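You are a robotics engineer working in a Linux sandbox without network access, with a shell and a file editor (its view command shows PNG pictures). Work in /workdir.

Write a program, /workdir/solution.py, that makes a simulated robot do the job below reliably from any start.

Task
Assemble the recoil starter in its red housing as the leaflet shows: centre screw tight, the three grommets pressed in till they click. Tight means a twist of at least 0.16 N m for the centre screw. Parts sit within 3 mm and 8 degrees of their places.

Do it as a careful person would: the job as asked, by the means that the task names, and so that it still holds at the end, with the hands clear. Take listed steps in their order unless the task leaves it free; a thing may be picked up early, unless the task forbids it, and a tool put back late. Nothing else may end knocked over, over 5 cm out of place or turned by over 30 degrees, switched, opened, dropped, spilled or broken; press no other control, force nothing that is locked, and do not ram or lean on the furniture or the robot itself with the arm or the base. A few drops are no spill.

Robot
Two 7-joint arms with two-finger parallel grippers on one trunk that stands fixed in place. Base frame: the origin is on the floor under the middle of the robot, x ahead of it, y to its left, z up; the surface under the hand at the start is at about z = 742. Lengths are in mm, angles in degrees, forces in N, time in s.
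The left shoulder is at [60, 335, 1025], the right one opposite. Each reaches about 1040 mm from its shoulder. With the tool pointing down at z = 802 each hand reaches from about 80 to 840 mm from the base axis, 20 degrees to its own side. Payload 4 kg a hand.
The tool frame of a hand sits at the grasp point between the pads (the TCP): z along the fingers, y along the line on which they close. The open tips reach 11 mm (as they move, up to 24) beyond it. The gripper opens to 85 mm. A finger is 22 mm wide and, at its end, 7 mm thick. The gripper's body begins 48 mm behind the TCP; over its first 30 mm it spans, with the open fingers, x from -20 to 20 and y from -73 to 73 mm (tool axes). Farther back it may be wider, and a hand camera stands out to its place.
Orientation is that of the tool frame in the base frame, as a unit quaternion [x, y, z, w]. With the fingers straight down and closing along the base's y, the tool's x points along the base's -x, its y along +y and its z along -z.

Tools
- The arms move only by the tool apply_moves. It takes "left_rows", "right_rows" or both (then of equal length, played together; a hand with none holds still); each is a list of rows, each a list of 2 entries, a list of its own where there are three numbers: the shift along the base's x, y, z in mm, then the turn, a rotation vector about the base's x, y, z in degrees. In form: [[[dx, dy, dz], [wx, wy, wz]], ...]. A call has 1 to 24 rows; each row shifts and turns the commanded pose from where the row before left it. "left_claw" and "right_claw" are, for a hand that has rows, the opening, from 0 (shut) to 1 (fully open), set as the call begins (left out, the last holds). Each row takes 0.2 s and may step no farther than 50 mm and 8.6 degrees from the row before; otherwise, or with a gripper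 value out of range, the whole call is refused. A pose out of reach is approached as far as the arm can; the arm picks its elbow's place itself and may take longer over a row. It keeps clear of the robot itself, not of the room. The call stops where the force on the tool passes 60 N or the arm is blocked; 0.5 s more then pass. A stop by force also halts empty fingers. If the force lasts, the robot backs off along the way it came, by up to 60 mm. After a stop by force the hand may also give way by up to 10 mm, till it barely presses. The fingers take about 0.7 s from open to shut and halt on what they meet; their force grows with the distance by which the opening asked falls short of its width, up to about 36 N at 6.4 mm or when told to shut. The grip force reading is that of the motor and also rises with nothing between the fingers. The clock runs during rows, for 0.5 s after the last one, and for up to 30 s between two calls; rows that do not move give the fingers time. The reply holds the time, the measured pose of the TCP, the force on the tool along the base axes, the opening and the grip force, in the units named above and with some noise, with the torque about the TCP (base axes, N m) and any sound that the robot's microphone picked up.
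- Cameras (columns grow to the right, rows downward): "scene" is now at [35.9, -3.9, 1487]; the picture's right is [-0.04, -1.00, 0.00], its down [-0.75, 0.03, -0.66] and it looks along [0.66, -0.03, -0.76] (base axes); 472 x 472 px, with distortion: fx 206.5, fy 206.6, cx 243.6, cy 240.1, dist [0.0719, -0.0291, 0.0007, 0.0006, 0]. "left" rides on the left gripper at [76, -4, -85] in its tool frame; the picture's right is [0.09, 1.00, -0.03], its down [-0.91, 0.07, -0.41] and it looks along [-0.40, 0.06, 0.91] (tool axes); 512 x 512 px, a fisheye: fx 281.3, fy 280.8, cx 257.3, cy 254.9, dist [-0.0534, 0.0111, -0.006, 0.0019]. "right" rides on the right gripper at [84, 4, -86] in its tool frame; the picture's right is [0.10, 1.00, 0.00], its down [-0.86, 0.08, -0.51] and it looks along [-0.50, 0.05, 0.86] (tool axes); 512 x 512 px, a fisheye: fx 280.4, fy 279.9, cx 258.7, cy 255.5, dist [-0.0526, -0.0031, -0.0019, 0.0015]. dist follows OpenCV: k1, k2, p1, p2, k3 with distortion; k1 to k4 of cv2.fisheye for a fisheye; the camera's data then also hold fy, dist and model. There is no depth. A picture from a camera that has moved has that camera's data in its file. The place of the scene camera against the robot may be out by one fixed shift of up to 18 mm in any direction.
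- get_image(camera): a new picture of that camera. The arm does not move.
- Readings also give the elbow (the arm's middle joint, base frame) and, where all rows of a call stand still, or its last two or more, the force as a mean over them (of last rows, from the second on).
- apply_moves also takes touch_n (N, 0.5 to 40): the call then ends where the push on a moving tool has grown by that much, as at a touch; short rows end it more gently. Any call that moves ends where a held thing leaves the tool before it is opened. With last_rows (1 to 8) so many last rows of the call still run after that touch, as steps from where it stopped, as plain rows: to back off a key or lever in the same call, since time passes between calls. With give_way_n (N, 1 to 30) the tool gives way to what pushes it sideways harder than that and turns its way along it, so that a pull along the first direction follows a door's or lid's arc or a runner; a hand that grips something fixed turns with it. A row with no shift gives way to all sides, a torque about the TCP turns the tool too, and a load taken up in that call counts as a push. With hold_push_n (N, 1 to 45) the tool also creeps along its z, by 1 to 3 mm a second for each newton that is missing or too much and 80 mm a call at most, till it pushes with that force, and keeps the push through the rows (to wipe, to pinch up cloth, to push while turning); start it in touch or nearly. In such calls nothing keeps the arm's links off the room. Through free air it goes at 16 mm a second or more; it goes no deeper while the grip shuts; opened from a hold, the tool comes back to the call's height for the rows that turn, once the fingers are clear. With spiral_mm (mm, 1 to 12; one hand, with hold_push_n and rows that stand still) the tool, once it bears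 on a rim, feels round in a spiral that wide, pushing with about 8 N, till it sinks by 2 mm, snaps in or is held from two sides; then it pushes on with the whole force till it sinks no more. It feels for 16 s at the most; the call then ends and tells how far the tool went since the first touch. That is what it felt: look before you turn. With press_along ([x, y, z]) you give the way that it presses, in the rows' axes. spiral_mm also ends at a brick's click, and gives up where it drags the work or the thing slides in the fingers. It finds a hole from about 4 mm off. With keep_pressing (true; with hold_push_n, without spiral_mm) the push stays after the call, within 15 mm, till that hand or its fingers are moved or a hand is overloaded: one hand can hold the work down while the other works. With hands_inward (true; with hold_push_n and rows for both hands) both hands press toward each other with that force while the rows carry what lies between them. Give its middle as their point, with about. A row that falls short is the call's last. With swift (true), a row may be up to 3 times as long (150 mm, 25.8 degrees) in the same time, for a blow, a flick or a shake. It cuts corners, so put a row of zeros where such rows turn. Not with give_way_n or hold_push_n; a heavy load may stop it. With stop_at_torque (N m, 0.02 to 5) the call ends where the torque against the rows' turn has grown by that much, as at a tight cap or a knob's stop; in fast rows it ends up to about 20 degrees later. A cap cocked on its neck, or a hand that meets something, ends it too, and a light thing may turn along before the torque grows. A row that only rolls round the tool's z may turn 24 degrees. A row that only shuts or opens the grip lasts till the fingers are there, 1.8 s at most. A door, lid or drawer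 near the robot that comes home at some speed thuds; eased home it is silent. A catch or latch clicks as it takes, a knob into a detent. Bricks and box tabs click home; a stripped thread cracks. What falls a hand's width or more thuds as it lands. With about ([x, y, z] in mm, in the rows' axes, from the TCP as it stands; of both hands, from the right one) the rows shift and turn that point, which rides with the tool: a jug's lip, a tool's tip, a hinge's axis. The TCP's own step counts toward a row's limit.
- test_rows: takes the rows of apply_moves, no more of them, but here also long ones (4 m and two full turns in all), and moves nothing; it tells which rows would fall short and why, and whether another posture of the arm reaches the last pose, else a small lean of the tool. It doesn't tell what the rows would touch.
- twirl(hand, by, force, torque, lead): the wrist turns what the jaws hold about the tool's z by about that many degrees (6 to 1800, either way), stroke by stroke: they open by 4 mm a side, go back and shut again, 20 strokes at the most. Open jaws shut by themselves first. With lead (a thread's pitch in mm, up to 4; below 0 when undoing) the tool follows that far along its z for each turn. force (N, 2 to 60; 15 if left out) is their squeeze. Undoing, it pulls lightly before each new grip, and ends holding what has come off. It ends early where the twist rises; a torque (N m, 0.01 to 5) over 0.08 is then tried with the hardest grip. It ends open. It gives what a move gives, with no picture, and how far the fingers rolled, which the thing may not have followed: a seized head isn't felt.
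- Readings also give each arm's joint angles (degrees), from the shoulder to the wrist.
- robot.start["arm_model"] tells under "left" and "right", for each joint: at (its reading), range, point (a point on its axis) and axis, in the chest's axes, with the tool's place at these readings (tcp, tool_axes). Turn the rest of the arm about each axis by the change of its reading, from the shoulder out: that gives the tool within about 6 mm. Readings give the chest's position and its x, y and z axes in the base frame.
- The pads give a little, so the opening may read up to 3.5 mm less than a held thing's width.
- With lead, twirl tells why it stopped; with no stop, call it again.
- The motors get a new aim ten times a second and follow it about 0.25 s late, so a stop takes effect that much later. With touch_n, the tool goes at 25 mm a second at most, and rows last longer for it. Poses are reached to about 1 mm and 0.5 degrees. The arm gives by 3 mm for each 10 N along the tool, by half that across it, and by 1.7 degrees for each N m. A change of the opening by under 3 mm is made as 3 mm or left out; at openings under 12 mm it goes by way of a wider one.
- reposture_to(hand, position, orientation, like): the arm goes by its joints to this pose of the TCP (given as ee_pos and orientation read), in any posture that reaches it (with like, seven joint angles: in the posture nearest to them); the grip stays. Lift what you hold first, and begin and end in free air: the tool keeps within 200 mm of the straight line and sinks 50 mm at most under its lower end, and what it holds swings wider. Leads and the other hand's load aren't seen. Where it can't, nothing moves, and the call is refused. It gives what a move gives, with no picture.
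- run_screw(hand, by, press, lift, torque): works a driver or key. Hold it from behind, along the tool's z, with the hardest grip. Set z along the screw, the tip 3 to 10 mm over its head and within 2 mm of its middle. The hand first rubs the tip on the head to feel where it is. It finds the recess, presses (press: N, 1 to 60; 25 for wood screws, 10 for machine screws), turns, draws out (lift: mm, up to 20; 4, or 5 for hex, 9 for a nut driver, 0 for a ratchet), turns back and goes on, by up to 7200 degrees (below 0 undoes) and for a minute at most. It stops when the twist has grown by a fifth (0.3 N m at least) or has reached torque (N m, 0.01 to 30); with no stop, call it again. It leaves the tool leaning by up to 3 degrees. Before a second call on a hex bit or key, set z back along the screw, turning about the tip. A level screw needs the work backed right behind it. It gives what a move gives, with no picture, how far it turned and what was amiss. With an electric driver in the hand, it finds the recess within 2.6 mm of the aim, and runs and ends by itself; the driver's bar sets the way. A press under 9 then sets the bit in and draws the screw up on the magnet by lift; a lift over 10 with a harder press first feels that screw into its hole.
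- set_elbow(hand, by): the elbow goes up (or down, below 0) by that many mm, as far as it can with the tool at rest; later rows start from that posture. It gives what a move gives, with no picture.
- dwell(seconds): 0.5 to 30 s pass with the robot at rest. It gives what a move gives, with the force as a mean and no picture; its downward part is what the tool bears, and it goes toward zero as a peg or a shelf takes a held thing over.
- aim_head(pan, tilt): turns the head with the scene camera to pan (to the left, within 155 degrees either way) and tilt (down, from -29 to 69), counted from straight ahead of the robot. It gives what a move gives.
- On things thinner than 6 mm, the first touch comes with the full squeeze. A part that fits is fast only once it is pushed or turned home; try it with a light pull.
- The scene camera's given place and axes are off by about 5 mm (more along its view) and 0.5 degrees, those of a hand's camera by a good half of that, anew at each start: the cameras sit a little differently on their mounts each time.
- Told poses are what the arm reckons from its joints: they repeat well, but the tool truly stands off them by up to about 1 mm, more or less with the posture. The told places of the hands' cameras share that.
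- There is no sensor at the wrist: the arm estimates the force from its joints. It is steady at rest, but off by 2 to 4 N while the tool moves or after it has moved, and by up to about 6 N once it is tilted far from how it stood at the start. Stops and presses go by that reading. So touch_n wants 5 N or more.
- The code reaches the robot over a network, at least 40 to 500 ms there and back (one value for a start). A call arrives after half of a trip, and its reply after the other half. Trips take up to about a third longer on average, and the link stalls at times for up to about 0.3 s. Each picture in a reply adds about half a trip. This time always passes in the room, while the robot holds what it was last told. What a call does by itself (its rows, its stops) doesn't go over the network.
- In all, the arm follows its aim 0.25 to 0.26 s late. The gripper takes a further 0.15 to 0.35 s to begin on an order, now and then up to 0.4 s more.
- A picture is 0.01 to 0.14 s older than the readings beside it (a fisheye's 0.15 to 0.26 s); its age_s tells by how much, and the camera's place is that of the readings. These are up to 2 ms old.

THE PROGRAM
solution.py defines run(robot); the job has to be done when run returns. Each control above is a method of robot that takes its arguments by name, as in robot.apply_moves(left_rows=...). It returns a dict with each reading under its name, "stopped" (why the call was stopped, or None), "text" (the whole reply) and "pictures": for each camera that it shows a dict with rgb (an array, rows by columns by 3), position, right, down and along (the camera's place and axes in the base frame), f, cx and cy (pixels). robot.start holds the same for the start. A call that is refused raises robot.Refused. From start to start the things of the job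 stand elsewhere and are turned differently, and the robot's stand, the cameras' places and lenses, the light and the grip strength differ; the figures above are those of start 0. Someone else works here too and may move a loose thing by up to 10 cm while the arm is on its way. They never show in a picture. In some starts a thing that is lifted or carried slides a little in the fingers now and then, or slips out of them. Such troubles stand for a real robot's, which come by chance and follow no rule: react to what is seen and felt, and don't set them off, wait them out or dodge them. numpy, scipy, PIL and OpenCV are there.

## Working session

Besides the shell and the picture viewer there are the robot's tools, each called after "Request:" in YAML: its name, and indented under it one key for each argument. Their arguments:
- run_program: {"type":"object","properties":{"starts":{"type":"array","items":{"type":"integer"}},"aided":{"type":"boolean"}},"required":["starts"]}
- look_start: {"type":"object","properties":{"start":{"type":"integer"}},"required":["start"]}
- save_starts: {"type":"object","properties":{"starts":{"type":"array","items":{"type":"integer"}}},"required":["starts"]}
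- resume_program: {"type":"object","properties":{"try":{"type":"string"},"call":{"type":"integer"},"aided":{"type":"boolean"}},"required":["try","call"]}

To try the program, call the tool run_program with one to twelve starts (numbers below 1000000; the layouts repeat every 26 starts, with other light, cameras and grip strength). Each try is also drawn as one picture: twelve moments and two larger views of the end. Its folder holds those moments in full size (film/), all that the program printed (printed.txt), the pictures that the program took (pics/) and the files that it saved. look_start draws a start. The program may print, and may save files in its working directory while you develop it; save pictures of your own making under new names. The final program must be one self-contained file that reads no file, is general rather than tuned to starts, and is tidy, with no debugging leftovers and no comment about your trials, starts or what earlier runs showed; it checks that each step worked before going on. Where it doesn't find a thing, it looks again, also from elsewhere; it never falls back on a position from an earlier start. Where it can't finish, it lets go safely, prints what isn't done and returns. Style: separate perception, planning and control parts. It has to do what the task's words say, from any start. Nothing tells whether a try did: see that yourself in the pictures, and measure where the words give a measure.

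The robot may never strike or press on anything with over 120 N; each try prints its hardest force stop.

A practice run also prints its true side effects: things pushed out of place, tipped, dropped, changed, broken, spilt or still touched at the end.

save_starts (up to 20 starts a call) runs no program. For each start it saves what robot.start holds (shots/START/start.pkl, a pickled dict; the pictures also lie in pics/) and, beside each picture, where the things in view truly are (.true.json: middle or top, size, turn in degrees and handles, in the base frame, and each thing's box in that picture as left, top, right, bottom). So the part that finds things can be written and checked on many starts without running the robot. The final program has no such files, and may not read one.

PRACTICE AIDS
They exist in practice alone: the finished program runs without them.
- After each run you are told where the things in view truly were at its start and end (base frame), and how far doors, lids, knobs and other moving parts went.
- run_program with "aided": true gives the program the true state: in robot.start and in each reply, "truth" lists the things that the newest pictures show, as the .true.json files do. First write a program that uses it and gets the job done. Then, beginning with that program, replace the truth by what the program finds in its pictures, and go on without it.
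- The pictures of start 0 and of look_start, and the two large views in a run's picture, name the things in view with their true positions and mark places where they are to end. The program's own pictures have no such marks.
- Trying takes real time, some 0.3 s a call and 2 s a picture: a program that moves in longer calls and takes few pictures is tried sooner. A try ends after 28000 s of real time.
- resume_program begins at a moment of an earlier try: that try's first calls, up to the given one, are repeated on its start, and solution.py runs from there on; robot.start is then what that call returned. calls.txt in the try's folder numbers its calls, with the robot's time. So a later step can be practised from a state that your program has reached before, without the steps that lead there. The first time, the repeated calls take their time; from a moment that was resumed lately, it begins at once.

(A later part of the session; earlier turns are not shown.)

```bash
cd /workdir; cat src/25_scene.py
```

```text
# =============================================================================
# Perception: finding and following the things on the bench
# =============================================================================

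BENCH_HEIGHT = 742.0
GRAIN = {HANDLE: 3.0, RIM: 2.5, TRAY: 4.0, PULLEY: 1.6, CASSETTE: 1.2, PLATE: 1.2}
FINE_GRAIN = 0.8
LEAST_SUPPORT = {HANDLE: 0.4, DRIVER: 0.4, RIM: 0.5, HOUSING: 0.45, TRAY: 0.55, CASSETTE: 0.45, PULLEY: 0.4,
                 PLATE: 0.55, GROMMET: 0.55, PAWL: 0.42, SHIM: 0.55, SPRING: 0.52, SCREW: 0.48}

# The leans in which a thing rests on a level face, and those in which it may rest against something.
STABLE = {CASSETTE: (0,), SHIM: (0,), PULLEY: (0,), PAWL: (0, 180, 90, -90), SPRING: (0, 90), PLATE: (0, 180),
          SCREW: (0, 63, 180), GROMMET: (0, 90, 180), DRIVER: (86.5,)}
PROPPED = {CASSETTE: (18, 38, 60), SHIM: (20, 45, 68), PULLEY: (14, 30, 48), PAWL: (0, 180, 90, -90), SPRING: (25, 55),
           PLATE: (18, 38, 60), SCREW: (25, 0, 45, 95, 140), GROMMET: (30, 0, 65, 120)}
PAWL_DROOP = 6.5


def resting(shape, scale, level, rotation=np.eye(3)):
    """The body over the origin, turned like this, with its lowest point at the level."""
    body = Body(shape, pose(rotation=rotation), scale)
    return body.moved(Z * (level - body.cloud[:, 2].min()))


def stands(part):
    """Tells whether the part stands on a stem."""
    return part.shape in (SCREW, GROMMET) and part.tilt < 12


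def clearance(bodies, points):
    """How far each point lies from the nearest of the bodies; negative inside one."""
    return np.min([body.shape.distance(body.local(points)) for body in bodies], 0)


def is_seen(body, strictness=1.0):
    """Tells whether the pictures bear the body out.  On its side, a small part shows fainter edges."""
    if body is None:
        return False
    allowance = {SCREW: (1, 0.52, 1.15), GROMMET: (1, 0.8, 1)}.get(body.shape, (1, 1, 1))[round(body.tilt / 95)]
    return body.support >= strictness * allowance * LEAST_SUPPORT[body.shape]


def nearest_views(views, point, count):
    seeing = [view for view in views if view.sees(point[None])[0]]
    return sorted(seeing, key=lambda view: norm(view.eye - point))[:count]


def mark_bearing(views, body, radius, height, weights, others=()):
    """The bearing on a circle round the body's axis at which a tone stands out from its neighbours."""
    points = body.point(radius * bearing(np.arange(360.0)) + height * Z)
    contrast = np.zeros(360)
    for view in views:
        seen = view.sees(points, others)
        tone = np.full(360, np.nan)
        tone[seen] = windows(view.tones @ weights, view.project(points[seen]), 0).ravel()
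        tone = np.mean([np.roll(tone, k) for k in range(-3, 4)], 0)
        contrast += np.nan_to_num(tone - np.maximum(np.roll(tone, 12), np.roll(tone, -12)))
    return contrast


def orient(views, body, others=()):
    """Turns a nearly round body about its axis till its small features match the pictures."""
    if body.shape is CASSETTE:
        return body.spun(mark_bearing(views, body, 32.5, 11, Z - 150 * X, others).argmax() + 90)
    if body.shape is HOUSING:
        return body.spun(120 * mark_bearing(views, body, 58, 25, Y - X, [body])[::120].argmax())
    if body.shape is RIM:
        return body.at(orient(views, replace(body, shape=LUGS)).frame)
    if body.shape in (LUGS, PULLEY):
        options = [body.spun(angle) for angle in np.arange(0, body.shape.period, 3.75) - body.shape.period / 2]
        return max(options, key=lambda option: sum(view.match(option, 0, others).item() for view in views))
    return body


def refine(views, body, spread, reach=4.0, others=()):
    """The body's pose by the pictures, from a guess that is up to reach mm off."""
    body = triangulate(views, body, reach, spread, others)
    body = fit(views, body, spread, reaches=(4, 3, 2.5, 2), others=others)
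    return fit(views, orient(views, body, others), spread, reaches=(2.5, 2, 1.5, 1.5), others=others)


def locate(views, guesses, centre, radius, spread, known=(), others=(), count=4):
    """The likeliest pose of a thing within the radius, or None."""
    grain = GRAIN.get(guesses[0].shape, FINE_GRAIN)
    centre = np.array([centre[0], centre[1], guesses[0].middle[2]])
    rough = [body for view in views for body in search(view, guesses, centre, radius, grain, known)]
    found = distinct(rough, 3 * grain, count)
    for reach in (4 * grain, 2 * grain):
        found = [refine(nearest_views(views, body.middle, 4), body, spread, reach, others) for body in found]
    return max((body for body in found if body.shape is not PAWL or evenness(views, body, others) > 0.4),
               key=lambda body: body.support, default=None)


def evidence(views, body, others=()):
    """Like the support, but it favours the pose that explains more edges."""
    return (body.support - 0.2) * np.sqrt(sum(len(view.outline(body, others)[0]) for view in views))


def identify(views, guesses, spread, others):
    """The pose that best explains the pictures, from guesses at how a thing is turned where it lies."""
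    reach, options = 7 * GRAIN.get(guesses[0].shape, FINE_GRAIN), []
    for guess in guesses:
        body = triangulate(views, guess, reach, spread, others)
        options.append(replace(body, support=np.mean([view.match(body, 1, others).max() for view in views])))
    found = [refine(views, body, spread, 1, others) for body in distinct(options, 0.5, 7)]
    return max(found, key=lambda body: (is_seen(body), evidence(views, body, others)))


def changes(views, earlier, centre, radius, known, former):
    """Three spots, level with the centre, where the views show edges that are neither old nor of known things."""
    steps = np.arange(-radius, radius, 1.0)
    points = centre + np.stack(np.meshgrid(steps, steps, [0]), -1)[:, :, 0]

    def edginess(view):
        strength = cv2.remap(abs(view.edge_directions), (view.project(points) + MARGIN).astype(np.float32), None, 1)
        seen = view.sees(points.reshape(-1, 3)).reshape(strength.shape)
        return np.where(seen, cv2.GaussianBlur(strength, (0, 0), 4), np.nan)

    def free_of(bodies):
        mask = np.ones(points.shape[:2])
        for body in bodies:
            hull = cv2.convexHull(np.round((body.cloud - points[0, 0])[:, :2]).astype(np.int32))
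            cv2.polylines(cv2.fillConvexPoly(mask, hull, 0), [hull], True, 0, 8)
        return mask

    now, before = (np.array([edginess(view) for view in group]) for group in (views, earlier))
    change = np.nan_to_num(np.fmin.reduce(now) - 1.5 * np.fmin.reduce(before) * free_of(former))
    change *= (np.isfinite(now).sum(0) > 1) * free_of(known)
    peaks = change * (change == cv2.dilate(change, np.ones((17, 17))))
    return list(points.reshape(-1, 3)[np.argsort(-peaks, axis=None)[:3]])


def in_fingers(view, body):
    """The pose of a held thing by its own hand's view.  A part may have slid along the pads."""
    axes = view.tool[:3, :3]
    if body.shape is DRIVER:
        return fit([view], body, (1, 1.5, 0.5, 1, 2, 1), axes)
    kept = fit([view], body, (1, 0.5, 0.3, 0.5, 2, 3), axes)
    turns = product([0], range(-14, 15, 7), range(-18, 19, 3) if body.shape.period else [0])
    starts = [slide(view, kept.at(turned(kept.frame, axes @ angles, tips(view.tool))), 10) for angles in turns]
    slid = max((fit([view], kept, (3, 0.5, 0.5, 1, 10, 10), axes, start=start) for start in distinct(starts, 0.7, 4)),
               key=lambda option: option.support)
    print('  in hand', round(kept.support, 2), round(slid.support, 2), (slid.middle - kept.middle) @ axes, turn_vector(slid.frame @ inv(kept.frame)) @ axes)  #D
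    return slid if 1 - slid.support < 0.8 * (1 - kept.support) else kept


class Scene:
    """What is known of the bench: the housing, the tray, the loose things and the fitted parts."""

    def __init__(self):
        self.housing = self.tray = None
        self.loose = []
        self.seated = []
        self.doubted = []
        self.failed_picks = []
        self.record = []
        self.housing_record = []
        self.surveyed = []

    @property
    def floor(self):
        return self.housing.position[2] if self.housing else BENCH_HEIGHT

    @property
    def fitted(self):
        return self.contents(self.housing)

    @property
    def decoys(self):
        """What was faintly like a part, and could not be picked up time and again."""
        return [body for body in self.doubted
                if body.support < 0.75 and sum(norm(body.middle - other.middle) < 7 for other in self.doubted) > 2]

    def contents(self, housing):
        return [part.carried(housing.frame) for part in self.seated]

    def bodies(self, *without):
        return [body for body in (self.housing, self.tray, *self.fitted, *self.loose)
                if body is not None and body not in without]

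    def obstacles(self, *without):
        return [*self.bodies(*without), replace(self.housing, shape=ROPE_EYE)]

    def covers(self, point, margin=0):
        return WORK_AREA.distance(self.tray.local(point) * (1, 1, 0)) < margin

    def parts(self, shape):
        return [part for part in self.loose if part.shape is shape]

    def find_housing(self, views):
        scales = [self.housing.scale] if self.housing else (0.9, 0.96, 1.02, 1.08)
        guesses = [resting(RIM, scale, self.floor).spun(yaw) for scale in scales for yaw in (0, 40, 80)]
        spread = (10, 10, 2, 0, 0, 10) if self.housing else (10, 10, 10, 0, 0, 10, 5)
        rim = locate(views, guesses, np.mean([view.eye for view in views], 0), 350, spread, count=2)
        if rim is not None:
            near = nearest_views(views, rim.middle, 4)
            rims = [refine(near, replace(rim, scale=rim.scale * change), spread, others=self.contents(rim))
                    for change in ([1] if self.housing else (0.95, 0.975, 1, 1.025, 1.05))]
            rim = max(rims, key=lambda body: body.support)
            print('  find housing', rim.position, round(rim.scale, 3), round(rim.support, 2))  #D
        if is_seen(rim):
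            self.housing = orient(views, replace(rim, shape=HOUSING))
        return is_seen(rim)

    def find_tray(self, views):
        guesses = [resting(TRAY, self.housing.scale, self.floor).spun(yaw) for yaw in range(0, 360, 5)]
        tray = locate(views, guesses, self.housing.position, 330, (10, 10, 2, 0, 0, 5), [self.housing])
        self.tray = tray if is_seen(tray) else self.tray
        print('  find tray', tray and (tray.position, round(tray.support, 2)))  #D
        return is_seen(tray)

    def laid_out(self, shape):
        """The poses in which a part can have been laid out, over the origin."""
        scale, top = self.housing.scale, self.floor + 10 * self.housing.scale
        if shape in (CASSETTE, PULLEY, PLATE):
            return [resting(shape, scale, self.floor)]
        if shape is PAWL:
            return [resting(shape, scale, top).spun(yaw) for yaw in range(0, 360, 15)]
        if shape is SHIM:
            rib = self.tray.frame[:3, 0]
            return [resting(shape, scale, top + 8 * scale),
                    *(resting(shape, scale, top, turn(rib * lean)) for lean in (-26, -17, 0, 17, 26))]
        return [resting(shape, scale, top + rise * scale) for rise in ((0, 4.8) if shape is SCREW else (0,))]

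    def find_laid_out(self, views, shape, centre, radius):
        self.add(locate(views, self.laid_out(shape), centre, radius, self.spread(shape),
                        [self.housing, *self.loose, *self.decoys], self.bodies()), 0.8)

    def level_under(self, point):
        """The height of the uppermost known face under a point."""
        plumb = point * (1, 1, 0) + np.arange(self.floor, point[2], 0.5)[:, None] * Z
        return plumb[clearance(self.bodies(), plumb) < 0.25, 2].max(initial=self.floor)

    def exposed(self, part):
        """The part's points, without those of a stem that stands in a hole of the tray."""
        if stands(part) and self.tray.shape.distance(self.tray.local(part.point(4 * Z))) < 0:
            return part.cloud[norm(part.local(part.cloud)[:, :2], axis=1) > 4.5]
        return part.cloud

    def fallen(self, shape, leans, spot):
        """The part at this spot, with each of these leans in each direction."""
        level = self.level_under(spot + 5 * Z)
        bodies = [resting(shape, self.housing.scale, level,
                          turn(Z * yaw) @ turn(Y * lean) @ turn(-Z * PAWL_DROOP * bearing(lean)[1]))
                  for lean in leans
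                  for yaw in range(0, 360, 20 if lean % 180 > 50 or shape is PAWL else 45 if lean % 180 else 360)]
        return [body.moved((spot - body.middle) * (1, 1, 0)) for body in bodies]

    def identify(self, views, shape, spot):
        """How the part lies at this spot: in a stable pose, unless another one fits clearly better."""
        others = self.bodies()
        stable = identify(views, self.fallen(shape, STABLE[shape], spot), (5, 5, 1, 0.2, 0.2, 10), others)
        leaning = [guess.moved(spot - guess.middle) for guess in self.fallen(shape, PROPPED[shape], spot)]
        propped = identify(views, leaning, (5, 5, 5, 12, 12, 12), others)
        return propped if propped.support > max(stable.support + 0.1, LEAST_SUPPORT[shape]) else stable

    def novelty(self, views, part, strictness=1.0):
        """How much better the views bear the part out than those of the survey; zero if it cannot lie there."""
        others, cloud = self.bodies(), self.exposed(part)
        gap = min(cloud[:, 2].min() - self.floor, clearance(others, cloud).min())
        second = sorted(support([view], part, others) for view in views)[-2]
        lookalikes = [*(body.middle for body in (*self.loose, *self.decoys)), *self.housing.point(EARS + 24 * Z)]
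        taken = norm(lookalikes - part.middle, axis=1).min() < 7
        if (abs(gap) > 4 or second < 0.6 * part.support or taken or not is_seen(part, strictness)
                or evenness(views, part, others) < 0.45 * strictness):
            return 0.0
        if any(norm(body.middle - part.middle) < body.shape.radius + 8 for body in self.surveyed):
            return part.support - 0.15
        inside = norm((part.middle - self.housing.position)[:2]) < 60
        record = nearest_views(inside and self.housing_record or self.record, part.middle, 3) or self.record
        earlier = refine(record, part, (1.5, 1.5, 1.5, 0, 0, 0), 2, others)
        return part.support - earlier.support * min(1, evenness(record, earlier, others) / 0.7)

    def strays(self, views, shape, centre, radius):
        """What may be the part, any way up on the bench, on the tray or in the housing; the likeliest first."""
        grain, others = GRAIN.get(shape, FINE_GRAIN), self.bodies()
        known = [*self.loose, *self.decoys, *(part for part in self.fitted if part.shape is shape)]
        areas = [(np.append(centre[:2], self.floor + 10), radius)]
        if norm((self.housing.position - centre)[:2]) < radius + 60:
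            areas.append((self.housing.point(Z * (38 if len(self.seated) > 2 else 22)), 70))
        rough, leans = [], {*STABLE[shape], *PROPPED[shape][:1 if shape.radius < 20 else None]}
        for (middle, extent), view in product(areas, views):
            guesses = [guess.moved(np.maximum(middle - guess.middle, 0)) for guess in self.fallen(shape, leans, middle)]
            rough += distinct(search(view, guesses, middle, extent, grain, known, self.tray.yaw), 3 * grain, 12)
        rough = [fit(views, triangulate(views, body, 7 * grain, (6, 6, 12), others), (4, 4, 4, 8, 8, 8),
                     reaches=(3, 2, 1.5), others=others) for body in rough if self.covers(body.middle)]
        former = [body for body in self.surveyed if all(norm(body.middle - other.middle) > 6 for other in known)]
        spots = changes(views, self.record, *areas[0], [self.housing, *known], former) if shape.radius < 20 else []
        spots += [body.middle for body in self.doubted[-1:] if norm(body.middle - centre) < 10]
        rough = [replace(body, support=evidence(views, body, others)) for body in rough
                 if evenness(views, body, others) > 0.3]
        most = len(spots) + 3
        for body in sorted(rough, key=lambda body: -body.support):
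            if len(spots) < most and all(norm(body.middle - spot) > 10 * grain for spot in spots):
                spots.append(body.middle)
        found = [self.identify(views, shape, spot) for spot in spots]
        print('  stray', *[(*b.middle.round().astype(int).tolist(), round(b.tilt), round(float(b.support), 2), round(float(self.novelty(views, b)), 2), round(float(evenness(views, b, others)), 2)) for b in found])  #D
        rated = [replace(part, support=self.novelty(views, part, 0.75)) for part in found]
        return [part for part in distinct(rated, 10, 3) if part.support > 0.13]

    def confirm(self, views, stray):
        """Tells whether views from round a stray part bear it out.  If so, enters it."""
        part = self.identify(views, stray.shape, stray.middle)
        print('  confirm', part.middle, round(part.tilt), round(part.support, 2), round(self.novelty(views, part), 2), round(evenness(views, part, self.bodies()), 2))  #D
        if self.novelty(views, part) > 0.18:
            return self.add(part) is not None
        self.doubted += [stray] * 2
        return False

    def find_driver(self, views, centre, radius):
        """Enters the screwdriver as lying on the bench, unless it is clearly seen with its tip on something."""
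        def lying(yaw, scale):
            return resting(DRIVER, scale, self.floor - 1, turn(Z * yaw) @ turn(Y * STABLE[DRIVER][0]))

        guesses = [replace(lying(yaw, 1.0), shape=HANDLE) for yaw in range(0, 360, 10)]
        handle = locate(views, guesses, centre, radius, (5, 5, 3, 3, 3, 4, 4))
        if handle is None:
            return False
        free = fit(views, replace(handle, shape=DRIVER), (2, 2, 2, 1, 1, 1, 1), others=self.bodies())
        flat = lying(azimuth(free.axis), free.scale)
        flat = flat.moved((free.point(150 * Z) - flat.point(150 * Z)) * (1, 1, 0))
        flat = fit(views, flat, (3, 3, 0, 0, 0, 3, 1), others=self.bodies())
        propped = free.position[2] > flat.position[2] + 3 and free.support > flat.support + 0.02
        print('  driver fits', round(free.support, 2), round(flat.support, 2), round(free.position[2] - flat.position[2], 1))  #D
        return self.add(free if propped else flat) is not None

    def add(self, part, strictness=1.0):
        """Enters a loose thing, if the pictures bear it out, and gives it back."""
        if part: print('  see', part.shape.name[-6:], part.position, round(part.tilt), round(part.yaw), round(part.support, 2))  #D
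        if not (is_seen(part, strictness) and self.covers(part.middle, np.ptp(part.cloud, axis=0).max() / 6)):
            return None
        if part.shape is PULLEY and abs(wrap(part.yaw - self.housing.yaw)) > 90:
            part = part.spun(180)
        self.loose.append(self.grounded(part))
        return self.loose[-1]

    def follow_part(self, views, part):
        """Updates a loose thing and the tray by close views.  Gives None if the thing has gone."""
        if self.tray and self.tray.shape.distance(self.tray.local(part.middle)) < 40:
            tray = refine(views, self.tray, (2, 2, 2, 0.3, 0.3, 1), 3, self.loose)
            self.tray = tray if is_seen(tray) else self.tray
        self.loose.remove(part)
        spread = self.spread(part.shape)
        if self.lies_flat(part):
            spread = (3, 3, 2, 0.01, 0.01, 6)
        elif all(abs(part.tilt - abs(lean)) > 4 for lean in STABLE[part.shape]):
            spread = (3, 3, 2, 8, 8, 6)
        options = [refine(views, part, spread, reach, self.bodies()) for reach in (6, 1.5)]
        return self.add(max(options, key=lambda option: option.support), 0.85)

    def lies_flat(self, part):
        """Tells whether the part is a shim that lies flat on the bench or on the tray."""
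        levels = np.array([self.floor, self.tray.point(10 * Z)[2]])
        return part.shape is SHIM and part.tilt < 4 and abs(part.middle[2] - levels).min() < 3

    def grounded(self, part):
        """The small part, with its pose corrected by the face on which it rests."""
        if stands(part):
            part = part.at(turned(part.frame, swing(part.axis, Z), part.point(13 * Z)))
        lowest = self.exposed(part)[:, 2].min()
        gap = lowest - self.level_under(np.append(part.middle[:2], lowest + 4.5))
        sunk = gap < 0 and part.shape.radius < 20 and part.shape is not SHIM
        return part.moved(-gap * Z) if abs(gap) < 4 and (sunk or self.lies_flat(part)) else part

    def follow_housing(self, views):
        """Updates the housing's pose.  Tells whether it is still about where it was."""
        depth = 2 if len(views) > 1 else 0.1
        level = self.housing.at(pose(self.housing.position, turn(Z * self.housing.yaw)))
        moved = triangulate(views, level, 6, (5, 5, depth), self.fitted)
        spun = moved.at(orient(views, replace(moved, shape=LUGS)).frame)
        housing = max((fit(views, start, (3, 3, depth, 0.2, 0.2, 4), reaches=(5, 4, 3, 2, 1.5, 1.5),
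                           others=self.contents(start)) for start in distinct([moved, spun], 1, 2)),
                      key=lambda body: body.support)
        print('  housing', housing.position - self.housing.position, round(wrap(housing.yaw - self.housing.yaw), 1), round(housing.support, 2))  #D
        if is_seen(housing):
            self.housing = housing
        return is_seen(housing)

    def follow_pulley(self, views):
        """Updates the pulley's pose.  Gives its turn in the housing."""
        index = [part.shape for part in self.seated].index(PULLEY)
        fitted = self.fitted
        pulley = fit(views, fitted.pop(index), (0.5, 0.5, 0.3, 0.1, 0.1, 4), others=[self.housing, *fitted])
        self.seated[index] = pulley.carried(inv(self.housing.frame))
        print('  pulley', self.seated[index].position, round(self.seated[index].yaw, 1), round(pulley.support, 2))  #D
        return self.seated[index].yaw

    def seat(self, step):
        """The part of this step as it is to sit."""
        base = next(body for body in (self.housing, *self.fitted) if body.shape is step.base)
        return Body(step.shape, pose(base.point(step.place), base.frame[:3, :3]), base.scale).spun(step.yaw)

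    def sits(self, views, step):
        """Tells whether the views show the part of this step in its seat."""
        seat = self.seat(step)
        part = refine(views, seat, (2, 2, 4, 2, 2, 5), 5, self.bodies())
        offset = seat.local(part.position)
        spin = wrap(part.yaw - seat.yaw, step.shape.period) if step.shape.period else 0
        print('  sits', offset, round(part.tilt, 1), round(spin, 1), round(part.support, 2))  #D
        sitting = (part.support > 0.7 * LEAST_SUPPORT[step.shape] and norm(offset[:2]) < 2.2 and offset[2] < 2.6
                   and part.tilt < 8 and abs(spin) < 6.5)
        if sitting:
            self.housing_record = views
        return sitting

    def enter(self, step):
        self.seated.append(self.seat(step).carried(inv(self.housing.frame)))

    @staticmethod
    def spread(shape):
        tilt = {SHIM: 8, DRIVER: 0.1, SCREW: 1.5, GROMMET: 1.5}.get(shape, 0.3)
        return 3, 3, 0.1 if shape is DRIVER else 2, tilt, tilt, 6
```

```bash
cd /workdir; cat src/30_planning.py src/40_control.py
```

```text
# =============================================================================
# Planning: what an arm reaches, and how the fingers keep clear of things
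# =============================================================================

DOWN = np.diag([-1.0, 1.0, -1.0])
LINE_OF_SIGHT = np.array([-0.6, 0.0, 0.8])
MOST_LEAN = 63.0
MOST_COST = 150.0
DRAG_COST = 25.0
DRIVER_SLANT = 38.0
HEAD_PLAY = 3.4
FINGER_ROOM = 13.5
RIB_TOP = np.array([-29.5, 5.3, 18.0])
BRINKS = [*(((x, -105, 10), -Y) for x in (0, -20, 20, -40, 40)), *(((-55, y, 10), -X) for y in (-30, 40, 65, 90))]


def attitude(yaw, pitch=0.0):
    """A tool's rotation: fingers down, pitched away from the camera's side, and yawed."""
    return turn(Z * yaw) @ turn(-Y * pitch) @ DOWN


def tips(tool):
    return transform(tool, 24 * Z)


def raised(tool, height):
    """The pose, lifted if need be till the fingertips are at this height."""
    return shifted(tool, Z * max(0, height - tips(tool)[2]))


def righted(tool, most_lean):
    """The pose, turned about the fingertips till it leans by no more than this."""
    lean = swing(-Z, tool[:3, 2])
    return turned(tool, lean * (most_lean / max(norm(lean), most_lean) - 1), tips(tool))


def points_down(tool):
    return -tool[2, 2] > np.cos(np.radians(MOST_LEAN))


def separation(a, b):
    """Distance between two poses, with a degree counted as a millimetre."""
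    return np.hypot(norm((a - b)[:3, 3]), norm(turn_vector(a @ inv(b))))


class Reach:
    """How far one arm stretches and how far its wrist rolls."""

    def __init__(self, start, side):
        model = start["arm_model"][side]
        joints = np.array(model["point"])
        self.shoulder = joints[1] + start["chest position"]
        self.span = norm(joints[3] - joints[1]) + norm(joints[5] - joints[3]) - 14
        self.hand_length = norm(model["tcp"] - joints[5])
        self.sense = 1 if side == "left" else -1

    def spare(self, tool):
        """How much farther the wrist could go from the shoulder."""
        return self.span - norm(transform(tool, -Z * self.hand_length) - self.shoulder)

    def split(self, tool):
        """The tool's lean, and its yaw counted without passing the wrist's stop."""
        lean = swing(-Z, tool[:3, 2])
        yaw = azimuth(turn(-lean) @ -tool[:3, 0])
        middle = azimuth(tool[:3, 3] - self.shoulder) + self.sense * 145
        return lean, middle + wrap(yaw - middle)

    def roll(self, tool):
        """How far the wrist is rolled from where the camera faces the shoulder."""
        return self.sense * (self.split(tool)[1] - azimuth(tool[:3, 3] - self.shoulder))

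    def leaned(self, tool, pivot=None):
        """The pose itself, or leaned toward the shoulder by as little as brings it within reach."""
        pivot = tips(tool) if pivot is None else pivot
        axis = unit(np.cross(pivot - self.shoulder, Z))
        for _ in range(200):
            if self.spare(tool) >= 0:
                break
            tool = turned(tool, 0.25 * axis, pivot)
        return tool

    def effort(self, tool):
        """How awkward a pose is for the arm."""
        roll = self.roll(tool)
        if not -10 < roll < 305:
            return np.inf
        camera_ahead, spare = max(0, tool[0, 0]), self.spare(tool)
        return ((max(0, -spare, spare - 400) / 9) ** 2 + (angle_between(-Z, tool[:3, 2]) / 14) ** 2
                + ((roll - 40) / 170) ** 2 + camera_ahead * max(0, tool[0, 3] - 620) / 30)

    def path(self, a, b, step):
        (lean_a, yaw_a), (lean_b, yaw_b) = self.split(a), self.split(b)
        shift = (b - a)[:3, 3]
        count = int(max(norm(shift) / step, (abs(yaw_b - yaw_a) + norm(lean_b - lean_a)) / 8.4)) + 1
        return [pose(a[:3, 3] + t * shift, turn(lean_a + t * (lean_b - lean_a)) @ attitude(yaw_a + t * (yaw_b - yaw_a)))
                for t in np.arange(1, count + 1) / count]


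@dataclass(frozen=True, eq=False)
class Pinch:
    """A way to hold a part.

    The pads touch on either side of the centre, and their tips reach depth mm beyond it.  They may
    let go from slack mm above the part's seat.  With a push, the tips press down while they shut.
    A roll of 90 degrees is for a part that lies on its side, one of 180 for one that lies upside down.
    """
    centre: np.ndarray
    width: float
    depth: float
    yaw: float = 0.0
    cost: float = 0.0
    slack: float = 0.0
    roll: float = 0.0
    offsets: tuple = (0, 4, -4, 7, -7)
    pitches: tuple = tuple(sorted(np.arange(-150, 151, 7.5), key=abs))
    plays: tuple = (9, 5)
    push: float = 0.0

    def grips(self, part):
        """Yields the tool's pose in the part's frame, the play of the open jaws, and a cost."""
        for pitch, offset, play in product(self.pitches, self.offsets, self.plays):
            rotation = turn(Y * self.roll) @ attitude(self.yaw, pitch)
            if abs(angle_between(-Z, rotation[:, 2]) - part.tilt) < MOST_LEAN:
                grip = (pose(self.centre * part.scale, rotation)
                        @ pose((offset, 0, self.depth * part.scale - tip_reach(self.width * part.scale))))
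                yield grip, play, self.cost + ((offset - self.offsets[0]) / 6) ** 2 + (self.plays[0] - play) / 2


WIDE_OFFSETS = (0, 4, -4, 7, -7, 9, -9)
PINCHES = {
    CASSETTE: [Pinch(8 * Z, 58, 2.7, yaw, abs(yaw - 90) / 40) for yaw in (90, 70, 110, 45, 135, 270)],
    SHIM: [*(Pinch(0.8 * Z, 30, depth, cost=cost, slack=12, offsets=WIDE_OFFSETS)
             for depth, cost in ((3.8, 0), (2.8, 2), (1.8, 12))),
           *(Pinch(11.8 * Y + 0.8 * Z, 6.45, -1, cost=5, offsets=(-12 * side,), pitches=(45 * side,), plays=(7,),
                   push=17) for side in (1, -1))],
    PULLEY: [Pinch(15 * Z, 56, 3, yaw) for yaw in (0, 30, 60, 85, 140, 180, 240)],
    PAWL: [Pinch(10 * Y + 3.75 * Z, 7, 2.2, 90, slack=3.5, offsets=(-7, -8.5)),
           Pinch(10 * Y + 3.75 * Z, 7, 2.2, 270, cost=10, slack=3.5, offsets=(7, 8.5)),
           *(Pinch(3.75 * Z, 10.6, 2, yaw, roll=180, offsets=(offset,)) for yaw, offset in ((90, -5), (270, 5))),
           *(Pinch(4 * Y + 3.75 * Z, 7.5, 2, yaw, roll=roll) for yaw, roll in product((90, 270), (90, -90)))],
    SPRING: [Pinch(4 * Z, 21.4, 2, slack=1), Pinch(4 * Z, 8, 0, 90, roll=90)],
    PLATE: [Pinch(4.5 * Z, 54, 2.5)],
    SCREW: [*(Pinch(11.6 * Z, 17, depth, cost=cost, slack=1.5) for depth, cost in ((5.5, 0), (3.5, 6))),
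            Pinch(12.9 * Z, 10, 0, cost=12, slack=1, offsets=(0,), pitches=(0,), plays=(HEAD_PLAY,), push=9),
            Pinch(4.5 * Z, 5.8, 3, cost=4, roll=180)],
    GROMMET: [Pinch(12 * Z, 13, 2.5, slack=2), Pinch(12 * Z, 13, 1, cost=3, slack=2),
              Pinch(8 * Z, 16, 3, 90, roll=90)],
}


@dataclass(frozen=True, eq=False)
class Grasp:
    """A planned hold: the tool's poses for picking and for placing, and the jaws' widths.

    A detour only brings the part into a better pose; its shove is a level move that drags or topples it.
    """
    cost: float
    pick: np.ndarray = None
    place: np.ndarray = None
    width: float = 0.0
    opening: float = 0.0
    slack: float = 0.0
    push: float = 0.0
    detour: bool = False
    shove: np.ndarray = None


def hand_points(width, opening):
    """Points of the hand, in the tool frame, that are the first to meet something."""
    centres, halves = np.concatenate([hand_boxes(width), hand_boxes(opening), WRIST_BOXES], 1)
    corners = (centres + halves * CORNERS[:, None]).reshape(-1, 3)
    corners = np.concatenate([corners, *(corners[corners[:, 2] > 5] - back * Z for back in (2, 4, 6))])
    return np.concatenate([corners, corners * (1, -1, 1)])


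class Surroundings:
    """The things round a part that the hand has to keep clear of as it comes down, and the poses that have failed."""

    def __init__(self, part, others, floor, failed=()):
        self.part, self.floor, self.failed = part, floor, failed
        self.others = [other for other in others if clearance([other], part.middle) < 120]
        cloud = np.concatenate([np.zeros((0, 3)), *(other.cloud for other in self.others)])
        near = cloud[norm(cloud - part.middle, axis=1) < 55]
        above = near[near[:, 2] > part.middle[2] + 2][::2]
        self.cloud = np.concatenate([cloud[::5], near, above - 6 * Z, above - 12 * Z])
        self.frames = [part.spun(spin).frame for spin in ((0,) if part.shape.period else range(0, 360, 10))]

    def gaps(self, tool, grip, width, opening):
        """Yields the gaps that are left round the hand while its jaws move between the two widths."""
        corners = transform(tool, hand_points(width, opening))
        yield corners[:, 2].min() - self.floor
        own = transform(inv(grip), self.part.shape.edges[:, 0] * self.part.scale)
        points = np.concatenate([transform(inv(tool), self.cloud), own[abs(own[:, 1]) > width / 2 + 0.3]])
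        points[:, 1] = abs(points[:, 1])
        centres, halves = np.concatenate([hand_boxes(width), hand_boxes(opening), WRIST_BOXES], 1)
        beyond = abs(points[:, None] - centres) - halves
        yield (norm(np.maximum(beyond, 0), axis=2) + np.minimum(beyond.max(2), 0)).min(initial=np.inf)
        yield from (other.shape.distance(other.local(corners)).min() for other in self.others)

    def risk(self, tool, grip, width, opening, limit):
        """What the narrowest gap round the hand costs, worked out only as far as the limit."""
        cost = 0
        for gap in self.gaps(tool, grip, width, opening):
            cost = max(cost, 12 * np.exp(-gap / 0.7) - 150 * min(gap, 0))
            if cost >= limit:
                break
        return cost + 12 * sum(norm((tool - other) * (60, 60, 60, 1)) < 25 for other in self.failed)

    def tools(self, pinch, grip):
        """The tool poses that have the part in this grip, each with a cost of its own."""
        return [(frame @ grip, 0) for frame in self.frames]

    def best_tool(self, reach, pinch, grip, play, limit):
        """The cheapest tool pose that has the part in this grip, with its cost."""
        width, best = pinch.width * self.part.scale, None
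        options = [(reach.effort(tool) + cost, tool) for tool, cost in self.tools(pinch, grip) if points_down(tool)]
        for effort, tool in sorted(options, key=lambda option: option[0]):
            if effort >= limit:
                break
            cost = effort + self.risk(tool, grip, width, width + play, limit - effort)
            if cost < limit:
                limit, best = cost, tool
        return (np.inf if best is None else limit), best


class Seat(Surroundings):
    """The surroundings of a part where it is to be fitted.  A hand that leans far sees them badly."""

    def tools(self, pinch, grip):
        cost = 2.5 * max(0, angle_between(-Z, grip[:3, 2]) - 25)
        return [(shifted(frame @ grip, pinch.slack * Z), cost) for frame in self.frames]


class FreeSpot(Surroundings):
    """Room on the bench where a part can be set down: upright, on its side with its head to the left, or anyhow."""

    def __init__(self, part, others, scene):
        def merit(spot):
            return (min(clearance(others, spot + 5 * Z), part.shape.radius + 50)
                    - 0.1 * norm(spot - part.middle) - 0.3 * max(0, spot[0] - 540))

        spots = [scene.housing.position + radius * bearing(angle)
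                 for radius, angle in product((110, 140, 170), range(75, 286, 15))]
        spot = max((spot for spot in spots if scene.tray.local(spot)[1] > -130), key=merit)
        super().__init__(part.moved(spot - part.middle), others, scene.floor)

    def tools(self, pinch, grip):
        part, width = self.part, pinch.width * self.part.scale
        held, hand = part.at(inv(grip)), hand_points(width, width + pinch.plays[0])
        stands = part.shape is GROMMET and part.tilt <= 120
        leans = {SCREW: (63,), GROMMET: (0,)}.get(part.shape, (0, 25))
        if part.tilt > 120:
            leans = (70, 78) if part.shape is SCREW else (82, 105)
        turns = [(turn(side * lean * bearing(pinch.yaw + 90)) @ grip[:3, :3], (lean - leans[0]) / 2)
                 for lean in leans for side in {np.sign(lean), -np.sign(lean)}]
        for rotation, cost in (*turns, (DOWN, 70)):
            if points_down(rotation):
                under_part, under_hand = -(held.cloud @ rotation[2]).min(), -(hand @ rotation[2]).min()
                height = max(under_part + 0.5, under_hand + 2.5)
                fall = (height - under_part) * (4 if stands else 0.6)
                for yaw in range(0, 360, 30):
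                    axes = turn(Z * yaw) @ rotation
                    origin = (part.middle - axes @ held.middle) * (1, 1, 0) + (self.floor + height) * Z
                    heading = (axes @ held.axis)[:2] * (part.shape in (SCREW, GROMMET))
                    yield pose(origin, axes), cost + fall + 15 * (norm(heading) - heading @ bearing(105)[:2])


class Brink(Surroundings):
    """A free edge of the tray, with a fallen pawl so laid on it that toppling over turns it toward upright."""

    def __init__(self, part, others, scene):
        def merit(brink):
            way = brink[0] + np.outer((-14, 0, 25), brink[1]) + 6 * Z
            room = clearance([other for other in others if other is not scene.tray], way).min()
            return min(room, 25) - 0.05 * brink[0][0]

        def laid(across):
            rotation = turn(Z * (azimuth(-self.outward) - azimuth(across))) @ part.frame[:3, :3]
            body = resting(part.shape, part.scale, spot[2] + 0.3, rotation)
            return body.moved((spot - body.point((0, 6, 3.75))) * (1, 1, 0))

        spot, self.outward = max(((scene.tray.point(point), scene.tray.frame[:3, :3] @ outward)
                                  for point, outward in BRINKS), key=merit)
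        flank = part.frame[:3, 0]
        options = [laid(across) for across in ([part.axis] if part.tilt < 135 else [flank, -flank])]
        super().__init__(options[0], others, scene.floor)
        self.frames = [option.frame for option in options]


def plan_grasp(reach, source, target):
    """The cheapest grasp that takes the part from one of the surroundings to the other."""
    part, best = source.part, Grasp(MOST_COST)
    for pinch in PINCHES[part.shape]:
        width = pinch.width * part.scale
        for grip, play, cost in pinch.grips(part):
            tools = []
            for surroundings in (source, target):
                if cost < best.cost:
                    extra, tool = surroundings.best_tool(reach, pinch, grip, play, best.cost - cost)
                    cost += extra
                    tools.append(tool)
            if cost < best.cost:
                best = Grasp(cost, *tools, width, width + play, pinch.slack, pinch.push)
    return Grasp(np.inf) if best.pick is None else best


def plan_drag(reach, source, scene):
    """The move of shut fingertips on a hemmed-in part's top that slides it to where there is more room."""
    part, cloud, best = source.part, source.part.cloud, Grasp(np.inf)
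    centre = cloud.mean(0)
< truncated lines 311-376 >
...second_viewpoint(reach, near):
    """A reachable pose from which the camera sees the spot under the near pose from another side."""
    ahead = unit(-near[:3, 0] * (1, 1, 0))
    side = np.cross(Z, ahead)
    shifts = [a * ahead + b * side for a, b in ((70, 0), (50, 40), (50, -40), (0, 60), (0, -60))]
    sight = near[:3, :3] @ LINE_OF_SIGHT

    def merit(shift):
        return min(0, reach.spare(shifted(near, shift))), min(45, norm(np.cross(shift, sight)))

    return shifted(near, max(shifts, key=merit))


def placing_pose(reach, load, seat, planned, lead):
    """The tool pose, near the planned one, that has the held part in line with its seat."""
    spins = np.arange(0, 360, load.shape.period or 1)
    tool = min((seat.spun(spin).frame @ inv(load.frame) for spin in spins), key=lambda t: separation(t, planned))
    return shifted(reach.leaned(shifted(tool, lead * Z), seat.position + lead * Z), -lead * Z)


@dataclass(frozen=True)
class Hold:
    """A place to hold the screwdriver, this far from its tip.  The fingertips go depth mm below the handle's axis."""
    along: float
    width: float
    opening: float
    depth: float

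    def room(self, scene, driver):
        """The gap beside the open jaws, up to what a finger needs; less wherever a grip has failed."""
        points = driver.point(np.outer(self.along + np.array([0, -11, 11]), Z))
        gap = min(clearance(scene.obstacles(*scene.parts(DRIVER)), points).min(),
                  38 - WORK_AREA.distance(scene.tray.local(points[0]) * (1, 1, 0) + 40 * Z))
        failures = sum(norm(tips(pick) - points[0]) < 30 for pick in scene.failed_picks)
        return min(gap - self.opening / 2, FINGER_ROOM) - 8 * failures


BY_HANDLE, BY_SHAFT = Hold(160, 32.5, 44, 13), Hold(82, 5.8, 13, 14.5)


def driver_grip(reach, driver, slant, most_roll, hold=BY_HANDLE):
    """The tool pose that takes a lying screwdriver at a slant to its axis, or None.

    The camera is on the tip's side, unless the slant is negative.  The hand is rolled toward the
    shoulder, away from what stands behind, by as little as brings it within reach.
    """
    along, point = unit(driver.axis * (1, 1, 0)), driver.point(hold.along * Z)
    upright = pose(point, turn(swing(along, driver.axis)) @ attitude(azimuth(slant * along), abs(slant) - 90))
    sense = np.sign(np.cross(along, Z) @ (reach.shoulder - point))
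    corners = CORNERS * (8, hold.opening / 2 + 6, 0) + Z * tip_reach(hold.opening)
    level = driver.point(160 * Z)[2] - hold.depth * driver.scale
    for roll in range(8, most_roll + 1, 2):
        tool = turned(upright, driver.axis * sense * roll, point)
        tool = tool @ pose(Z * (transform(tool, corners)[:, 2].min() - level) / -tool[2, 2])
        if reach.spare(tool) > 0 and reach.effort(tool) < np.inf:
            return tool
    return None


def lies_near(driver, other, distance, angle):
    return norm(driver.middle - other.middle) < distance and angle_between(driver.axis, other.axis) < angle


def handy_place(reach, scene, driver):
    """The nearest pose on the bench, no farther back, in which the screwdriver can be taken for work."""
    def rear(body):
        return body.cloud[:, 0].max()

    moves = product(range(0, 121, 8), (0, -40, 40), range(-180, 180, 5))
    for pull, aside, spin in sorted(moves, key=lambda m: max(np.hypot(m[0], m[1]) / 50, abs(m[2]) / 30)):
        moved = driver.at(turned(driver.frame, spin * Z, driver.middle)).moved((-pull, aside, 0))
        gaps = clearance(scene.bodies(*scene.parts(DRIVER)), moved.point(np.outer(np.arange(0, 201, 10), Z)))
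        if (rear(moved) <= max(rear(driver), 740) and gaps.min() > 4 and gaps[13:].min() > 36
                and BY_HANDLE.room(scene, moved) > FINGER_ROOM - 3
                and driver_grip(reach, moved, DRIVER_SLANT, 12) is not None):
            return moved
    return None


def driving_pose(load, point, yaw):
    """The tool pose that stands the held screwdriver upright with its tip at the point."""
    rotation = attitude(yaw, DRIVER_SLANT)
    rotation = turn(swing(rotation @ load.axis, Z)) @ rotation
    return pose(point - rotation @ load.position, rotation)


def driving_sweep(reach, load, point):
    """The first and the last yaw of a clockwise stroke with the screwdriver."""
    last = azimuth(point - reach.shoulder) - 22
    return max(yaw for yaw in last + np.arange(0, 131, 5) if reach.spare(driving_pose(load, point, yaw)) > 3), last


def pressing_poses(presser, holder, housing, grommet):
    """Tool poses, well apart, for shut fingers on a grommet and for the other hand's on the housing's rim."""
    def options(reach, points, leans):
        for point, lean, roll in product(points, leans, (0, 45, 90)):
            yaw = azimuth(point - reach.shoulder) + reach.sense * roll
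            tool = reach.leaned(pose(point, turn(-X * reach.sense * lean) @ attitude(yaw)) @ pose(-24 * Z))
            yield tool, transform(tool, HAND_BALLS[:, :3]), reach.effort(tool)

    def cost(pair):
        (_, a, effort_a), (_, b, effort_b) = pair
        gap = (norm(a[:, None] - b, axis=2) - HAND_BALLS[:, 3:] - HAND_BALLS[:, 3]).min()
        return 3 * effort_a + effort_b + 40 * np.exp(-gap / 15)

    ear = azimuth(housing.local(grommet.position))
    rim = housing.point(53.5 * bearing(ear + np.array([92, 150, 180, 210, 268])) + 28 * Z)
    best = min(product(options(presser, [grommet.point(16 * Z)], (0, 5)), options(holder, rim, (0, 10, 20))), key=cost)
    return best[0][0], best[1][0]


@dataclass(frozen=True, eq=False)
class Step:
    """A step of the leaflet: the part goes to a place on its base, and begins to engage lead mm above it."""
    shape: Shape
    base: Shape
    place: np.ndarray
    lead: float
    yaw: float = 0.0


# The screw is first stood in the post; it is home when the top of its flange is at this height.
FLANGE_HOME = 46.5
STACK = [Step(CASSETTE, HOUSING, 4 * Z, 40),
         Step(SHIM, HOUSING, 15 * Z, 29),
         Step(PULLEY, HOUSING, 16.6 * Z, 27.4),
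         Step(PAWL, PULLEY, 19 * Z + PIN * X, 7),
         Step(PAWL, PULLEY, 19 * Z - PIN * X, 7, yaw=180),
         Step(SPRING, HOUSING, 35.6 * Z, 8.4),
         Step(PLATE, HOUSING, 44 * Z, 2),
         Step(SCREW, HOUSING, 41.2 * Z, 4.8)]
MOUNTS = [Step(GROMMET, HOUSING, ear + 21.2 * Z, 6.8) for ear in EARS]


# =============================================================================
# Control: the moves of one arm
# =============================================================================

FULL_OPENING = 85.0
TOUCH = 6.0


class Trouble(Exception):
    """Something did not go as planned."""


class Dropped(Trouble):
    """The held part has left the fingers."""


class Lost(Trouble):
    """A thing was not found anywhere."""


class Arm:
    """One arm with its hand and camera.

    aim is the commanded pose, tool the measured one, and load the held part in the tool frame.
    """

    def __init__(self, robot, side):
        self.robot, self.side = robot, side
        self.reach = Reach(robot.start, side)
        self.sounds = []
        self.read(robot.start)
        self.aim = self.tool
        self.load = None
        self.idle_force = 0.0
        self.mounts = []
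        self.correction = np.eye(4)

    @property
    def held(self):
        return self.load.carried(self.tool)

    @property
    def probe(self):
        """The hand's working point in the tool frame, with z pointing back up: the fingertips or the driver's tip."""
        return self.load.frame if self.load and self.load.shape is DRIVER else pose(24 * Z, DOWN)

    @property
    def point(self):
        return (self.tool @ self.probe)[:3, 3]

    @property
    def push(self):
        return self.force[2] - self.idle_force

    @property
    def wrist_play(self):
        """How far the wrist's rolling joints are from their stops."""
        ranges = np.array(self.robot.start["arm_model"][self.side]["range"])
        return (ranges[:, 1] - abs(self.joints))[4::2].min()

    @property
    def tangled(self):
        """Whether the wrist has turned through to where it is bent backward."""
        return self.joints[5] < -40

    def read(self, reply):
        self.reply = reply
        self.tool = pose(reply[self.side + "_ee_pos"],
                         Rotation.from_quat(reply[self.side + "_orientation"]).as_matrix())
        self.width = reply[self.side + "_width"]
        self.joints = np.array(reply[self.side + "_joint angles"])
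        self.force = np.array(reply[self.side + "_contact_force"])
        self.sounds += [line for line in reply["text"].splitlines() if line.startswith("heard")]

    def heard(self, *words):
        return any(word in sound for sound in self.sounds for word in words)

    def play(self, frames, opening=None, **options):
        """Runs through these commanded poses, one a row.  Tells whether the move was stopped."""
        if opening is not None:
            options[self.side + "_claw"] = float(np.clip(opening / FULL_OPENING, 0, 1))
        while frames:
            chunk = [self.aim, *frames[:24]]
            rows = [[(b - a)[:3, 3].tolist(), turn_vector(b @ inv(a)).tolist()] for a, b in zip(chunk, chunk[1:])]
            try:
                self.read(self.robot.apply_moves(**{self.side + "_rows": rows}, **options))
            except self.robot.Refused as refusal:
                raise Trouble(f"a move was refused ({refusal})") from refusal
            self.aim, frames = chunk[-1], frames[24:]
            reason = self.reply["stopped"]
            if reason or "out of reach" in self.reply["text"]:
                self.aim = self.tool
                if reason and "left the tool" not in reason:
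                    return True
                if reason and self.load:
                    raise Dropped(f"the {self.load.shape.name} slipped out of the fingers")
                if reason:
                    frames = chunk[np.argmin([separation(frame, self.tool) for frame in chunk]):] + frames
                frames = frames and self.reach.path(self.aim, frames[0], 20) + frames[1:]
        return False

    def move(self, *targets, step=40.0, rest=0, opening=None, **options):
        frames = [self.aim]
        for target in targets:
            frames += self.reach.path(frames[-1], target, step)
        return self.play(frames[1:] + frames[-1:] * rest, opening, **options)

    def wait(self, rows=3, opening=None):
        self.play([self.aim] * rows, opening)

    def travel(self, target, height, opening=None):
        """Goes to the target, with the fingertips at least this high on the way."""
        way = [self.reach.leaned(frame) for frame in (raised(self.aim, height), raised(target, height), target)]
        if self.move(*way, step=20 if self.load else 40, rest=2, opening=opening):
            raise Trouble(f"the {self.side} arm was stopped on its way")

    def take_posture(self, target, joints):
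        """Brings the arm, with its tool at the target, into a posture like this one."""
        if abs(self.joints - joints).max() > 50:
            try:
                self.read(self.robot.reposture_to(
                    hand=self.side, position=target[:3, 3].tolist(), like=list(joints),
                    orientation=Rotation.from_matrix(target[:3, :3]).as_quat().tolist()))
            except self.robot.Refused as refusal:
                print(f"The {self.side} arm stays in its posture ({refusal}).")
            self.aim = self.tool

    def settle(self, target, tolerance):
        """Comes down on the target again and again, allowing for the joints' friction, till it is met."""
        aim = target
        for slack in (1, 1, 1.2, 1.5, 2):
            self.move(shifted(aim, 6 * Z), step=15)
            self.move(aim, step=2, rest=2)
            miss = self.point - (target @ self.probe)[:3, 3]
            if norm(miss) > 8:
                raise Trouble(f"the {self.side} arm does not get to its place")
            if norm(miss[:2]) < slack * tolerance:
                break
            aim = shifted(aim, -0.85 * miss)

    def lower(self, height, step=2.0):
        """Lowers the tool till it is at this height.  Tells whether it touched something before."""
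        self.idle_force = self.force[2]
        for _ in range(3):
            left = self.tool[2, 3] - height
            if abs(left) < 0.3:
                break
            if self.move(shifted(self.aim, -left * Z), step=step, rest=1, touch_n=TOUCH) or self.push > TOUCH:
                return True
        return False

    def bear(self, push, spot, spin=0.0):
        """Takes one step toward pressing on the spot with this force, turning clockwise about the working point."""
        shift = 0.5 * (spot - self.point)
        shift[2] = np.clip((self.push - push) / 2.8, -3, 3)
        spun = self.aim @ self.probe @ pose(rotation=turn(-spin * Z)) @ inv(self.probe)
        self.move(shifted(spun, shift), step=6 if spin else 1.5, rest=1)

    def press(self, push):
        """Presses down with this force where the hand touches.  Gives that spot."""
        spot = self.point
        for _ in range(8):
            if self.push > push - 2.5 or self.point[2] < spot[2] - 6:
                break
            self.bear(push, spot)
        return spot

    def lift_off(self, distance):
        """Takes the push off and rises by the distance."""
        height = self.tool[2, 3] + distance
        self.rise(distance + max(self.push, 0) / 2, step=4, rest=1)
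        if self.tool[2, 3] < height - 2:
            self.rise(height - self.tool[2, 3], rest=1)
        self.aim = self.tool

    def rise(self, distance, step=8.0, rest=0):
        self.move(self.reach.leaned(shifted(self.aim, distance * Z)), step=step, rest=rest)

    def release(self, opening):
        """Opens the fingers to this width, and wider if they still squeeze something."""
        self.load = None
        self.wait(5, max(opening, self.width + 3.2))
        if self.reply[self.side + "_grip_force"] > 4:
            self.wait(5, self.width + 5)

    def look(self):
        picture = self.robot.get_image(camera=self.side)["pictures"][self.side]
        axes = np.array([picture["right"], picture["down"], picture["along"]], float).T
        told = pose(picture["position"], Rotation.from_matrix(axes).as_matrix())
        self.mounts.append(inv(self.tool) @ told)
        mount = np.median(self.mounts, 0)
        mount = pose(mount[:3, 3], Rotation.from_matrix(mount[:3, :3]).as_matrix())
        tool = told @ inv(mount)
        view = View(picture, tool @ self.correction @ mount, tool, self.width)
        view.held = [self.load.carried(tool)] if self.load else []
        return view

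    def calibrate(self, views):
        """Corrects the camera's told place by where these views show the finger pads."""
        change = inv(pad_error(views))
        self.correction = change @ self.correction
        for view in views:
            view.camera = view.tool @ change @ inv(view.tool) @ view.camera
```

```bash
cd /workdir; sed -n 306,378p src/30_planning.py; grep -n "PIN\b\|^EARS\|^ROPE_EYE\|^WORK_AREA" src/10_geometry.py; cat dev/ed.py; cat mk.sh final.sh
```

```text
def plan_drag(reach, source, scene):
    """The move of shut fingertips on a hemmed-in part's top that slides it to where there is more room."""
    part, cloud, best = source.part, source.part.cloud, Grasp(np.inf)
    centre = cloud.mean(0)
    halo = centre + np.concatenate([radius * bearing(np.arange(0, 360, 15)) for radius in (8, 14, 20, 26)])
    feet = cloud * (1, 1, 0) + (cloud[:, 2].min() - 3) * Z

    def buried(points):
        return np.mean(clearance(source.others, points) < 0) if source.others else 0

    def crowding(shove):
        way = np.concatenate([cloud + share * shove + 2 * Z for share in (0.3, 0.6, 1)])
        overhang = max(0, buried(feet) - buried(feet + 1.2 * shove))
        return buried(halo + shove) + 10 * (buried(way) + overhang) + norm(shove) / 1500

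    shove = min((length * bearing(scene.tray.yaw + angle)
                 for length, angle in product((12, 20, 30), range(0, 360, 15))), key=crowding)
    if crowding(shove) < buried(halo) - 0.01:
        top = np.append(centre[:2], cloud[:, 2].max() + 1.5)
        for yaw, offset in product(range(0, 360, 15), (0, 2.5, 5)):
            tool = reach.leaned(pose(top + offset * unit(shove) + 24 * Z, attitude(scene.tray.yaw + yaw)))
            cost = DRAG_COST + offset + reach.effort(tool) + max(
                source.risk(shifted(tool, share * shove), inv(part.frame) @ tool, 0, 0, best.cost) for share in (0, 1))
            if cost < min(best.cost, MOST_COST):
                best = Grasp(cost, tool, shifted(tool, shove), shove=shove)
    return best


def plan_detour(reach, source, scene):
    """The cheapest way to bring a part into a pose in which it is easier to take."""
    part, others = source.part, scene.obstacles(source.part)
    if part.shape is SHIM:
        grasp = plan_grasp(reach, source, Surroundings(part.at(pose(scene.tray.point(RIB_TOP))), others, scene.floor))
    elif part.shape is PAWL and part.tilt > 45:
        brink = Brink(part, others, scene)
        grasp = replace(plan_grasp(reach, source, brink), shove=17 * brink.outward)
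    else:
        grasp = plan_grasp(reach, source, FreeSpot(part, others, scene))
    if grasp.cost > DRAG_COST and part.shape.radius < 20:
        grasp = min(grasp, plan_drag(reach, source, scene), key=lambda option: option.cost)
    return grasp


def plan_fitting(reach, scene, part, step, detour_cost):
    """The grasp that takes the part to its seat or, where that is too awkward, a detour.

    A detour is worth less for the screw, which cannot be set down upright.
    """
    detour_cost += 20 * (part.shape is SCREW)
    others = scene.obstacles(part)
    source = Surroundings(part, others, scene.floor, scene.failed_picks)
    direct = plan_grasp(reach, source, Seat(scene.seat(step), others, scene.floor))
    if direct.cost < detour_cost:
        return direct
    detour = plan_detour(reach, source, scene)
    return min(direct, replace(detour, cost=detour.cost + detour_cost, detour=True), key=lambda grasp: grasp.cost)


def way_out(part, others):
    """The level shift that takes a part out from under the things that overhang it."""
    shift = np.zeros(3)
    for other in others:
        overhead = other.cloud[other.cloud[:, 2] > part.middle[2]]
        shadow = overhead * (1, 1, 0) + part.middle[2] * Z
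        while norm(shift) < 7 and clearance([part.moved(shift)], shadow).min(initial=np.inf) < 1.2:
            shift += unit((part.middle - other.middle) * (1, 1, 0))
    return shift


def second_viewpoint(reach, near):
    """A reachable pose from which the camera sees the spot under the near pose from another side."""
    ahead = unit(-near[:3, 0] * (1, 1, 0))
294:EARS = [62 * bearing(angle) for angle in (90, 210, 330)]
295:PIN = 19.6
306:                   Tube(0, 2.45, 19, 26, at=(s * PIN, 0), bevel=1.0),
323:ROPE_EYE = Shape("rope eye", box((55, 63), (-7, 7), (12, 28)))
326:WORK_AREA = box((-600, 185), (-210, 178), (-20, 100))
def sub(f,a,b):
    import glob
    f=glob.glob(f'/workdir/src/{f}*')[0]
    s=open(f).read(); assert s.count(a)==1,(f,s.count(a),a); open(f,'w').write(s.replace(a,b))
def between(f,a,b,new):
    """replace from the start of a up to the start of b"""
    import glob
    f=glob.glob(f'/workdir/src/{f}*')[0]
    s=open(f).read(); assert s.count(a)==1,(f,s.count(a),a); i=s.index(a); j=s.index(b,i+1) if b else len(s)
    open(f,'w').write(s[:i]+new+s[j:])
#!/bin/bash
# usage: mk.sh [extra files]  -> joins the sources into solution.py
cat /workdir/src/*.py "$@" > /workdir/solution.py; cat /workdir/src/*.py > /workdir/dev/core.py
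#!/bin/bash
cat /workdir/src/*.py | grep -v '#D$' > /workdir/solution.py; python -m py_compile /workdir/solution.py; wc -l /workdir/solution.py
```

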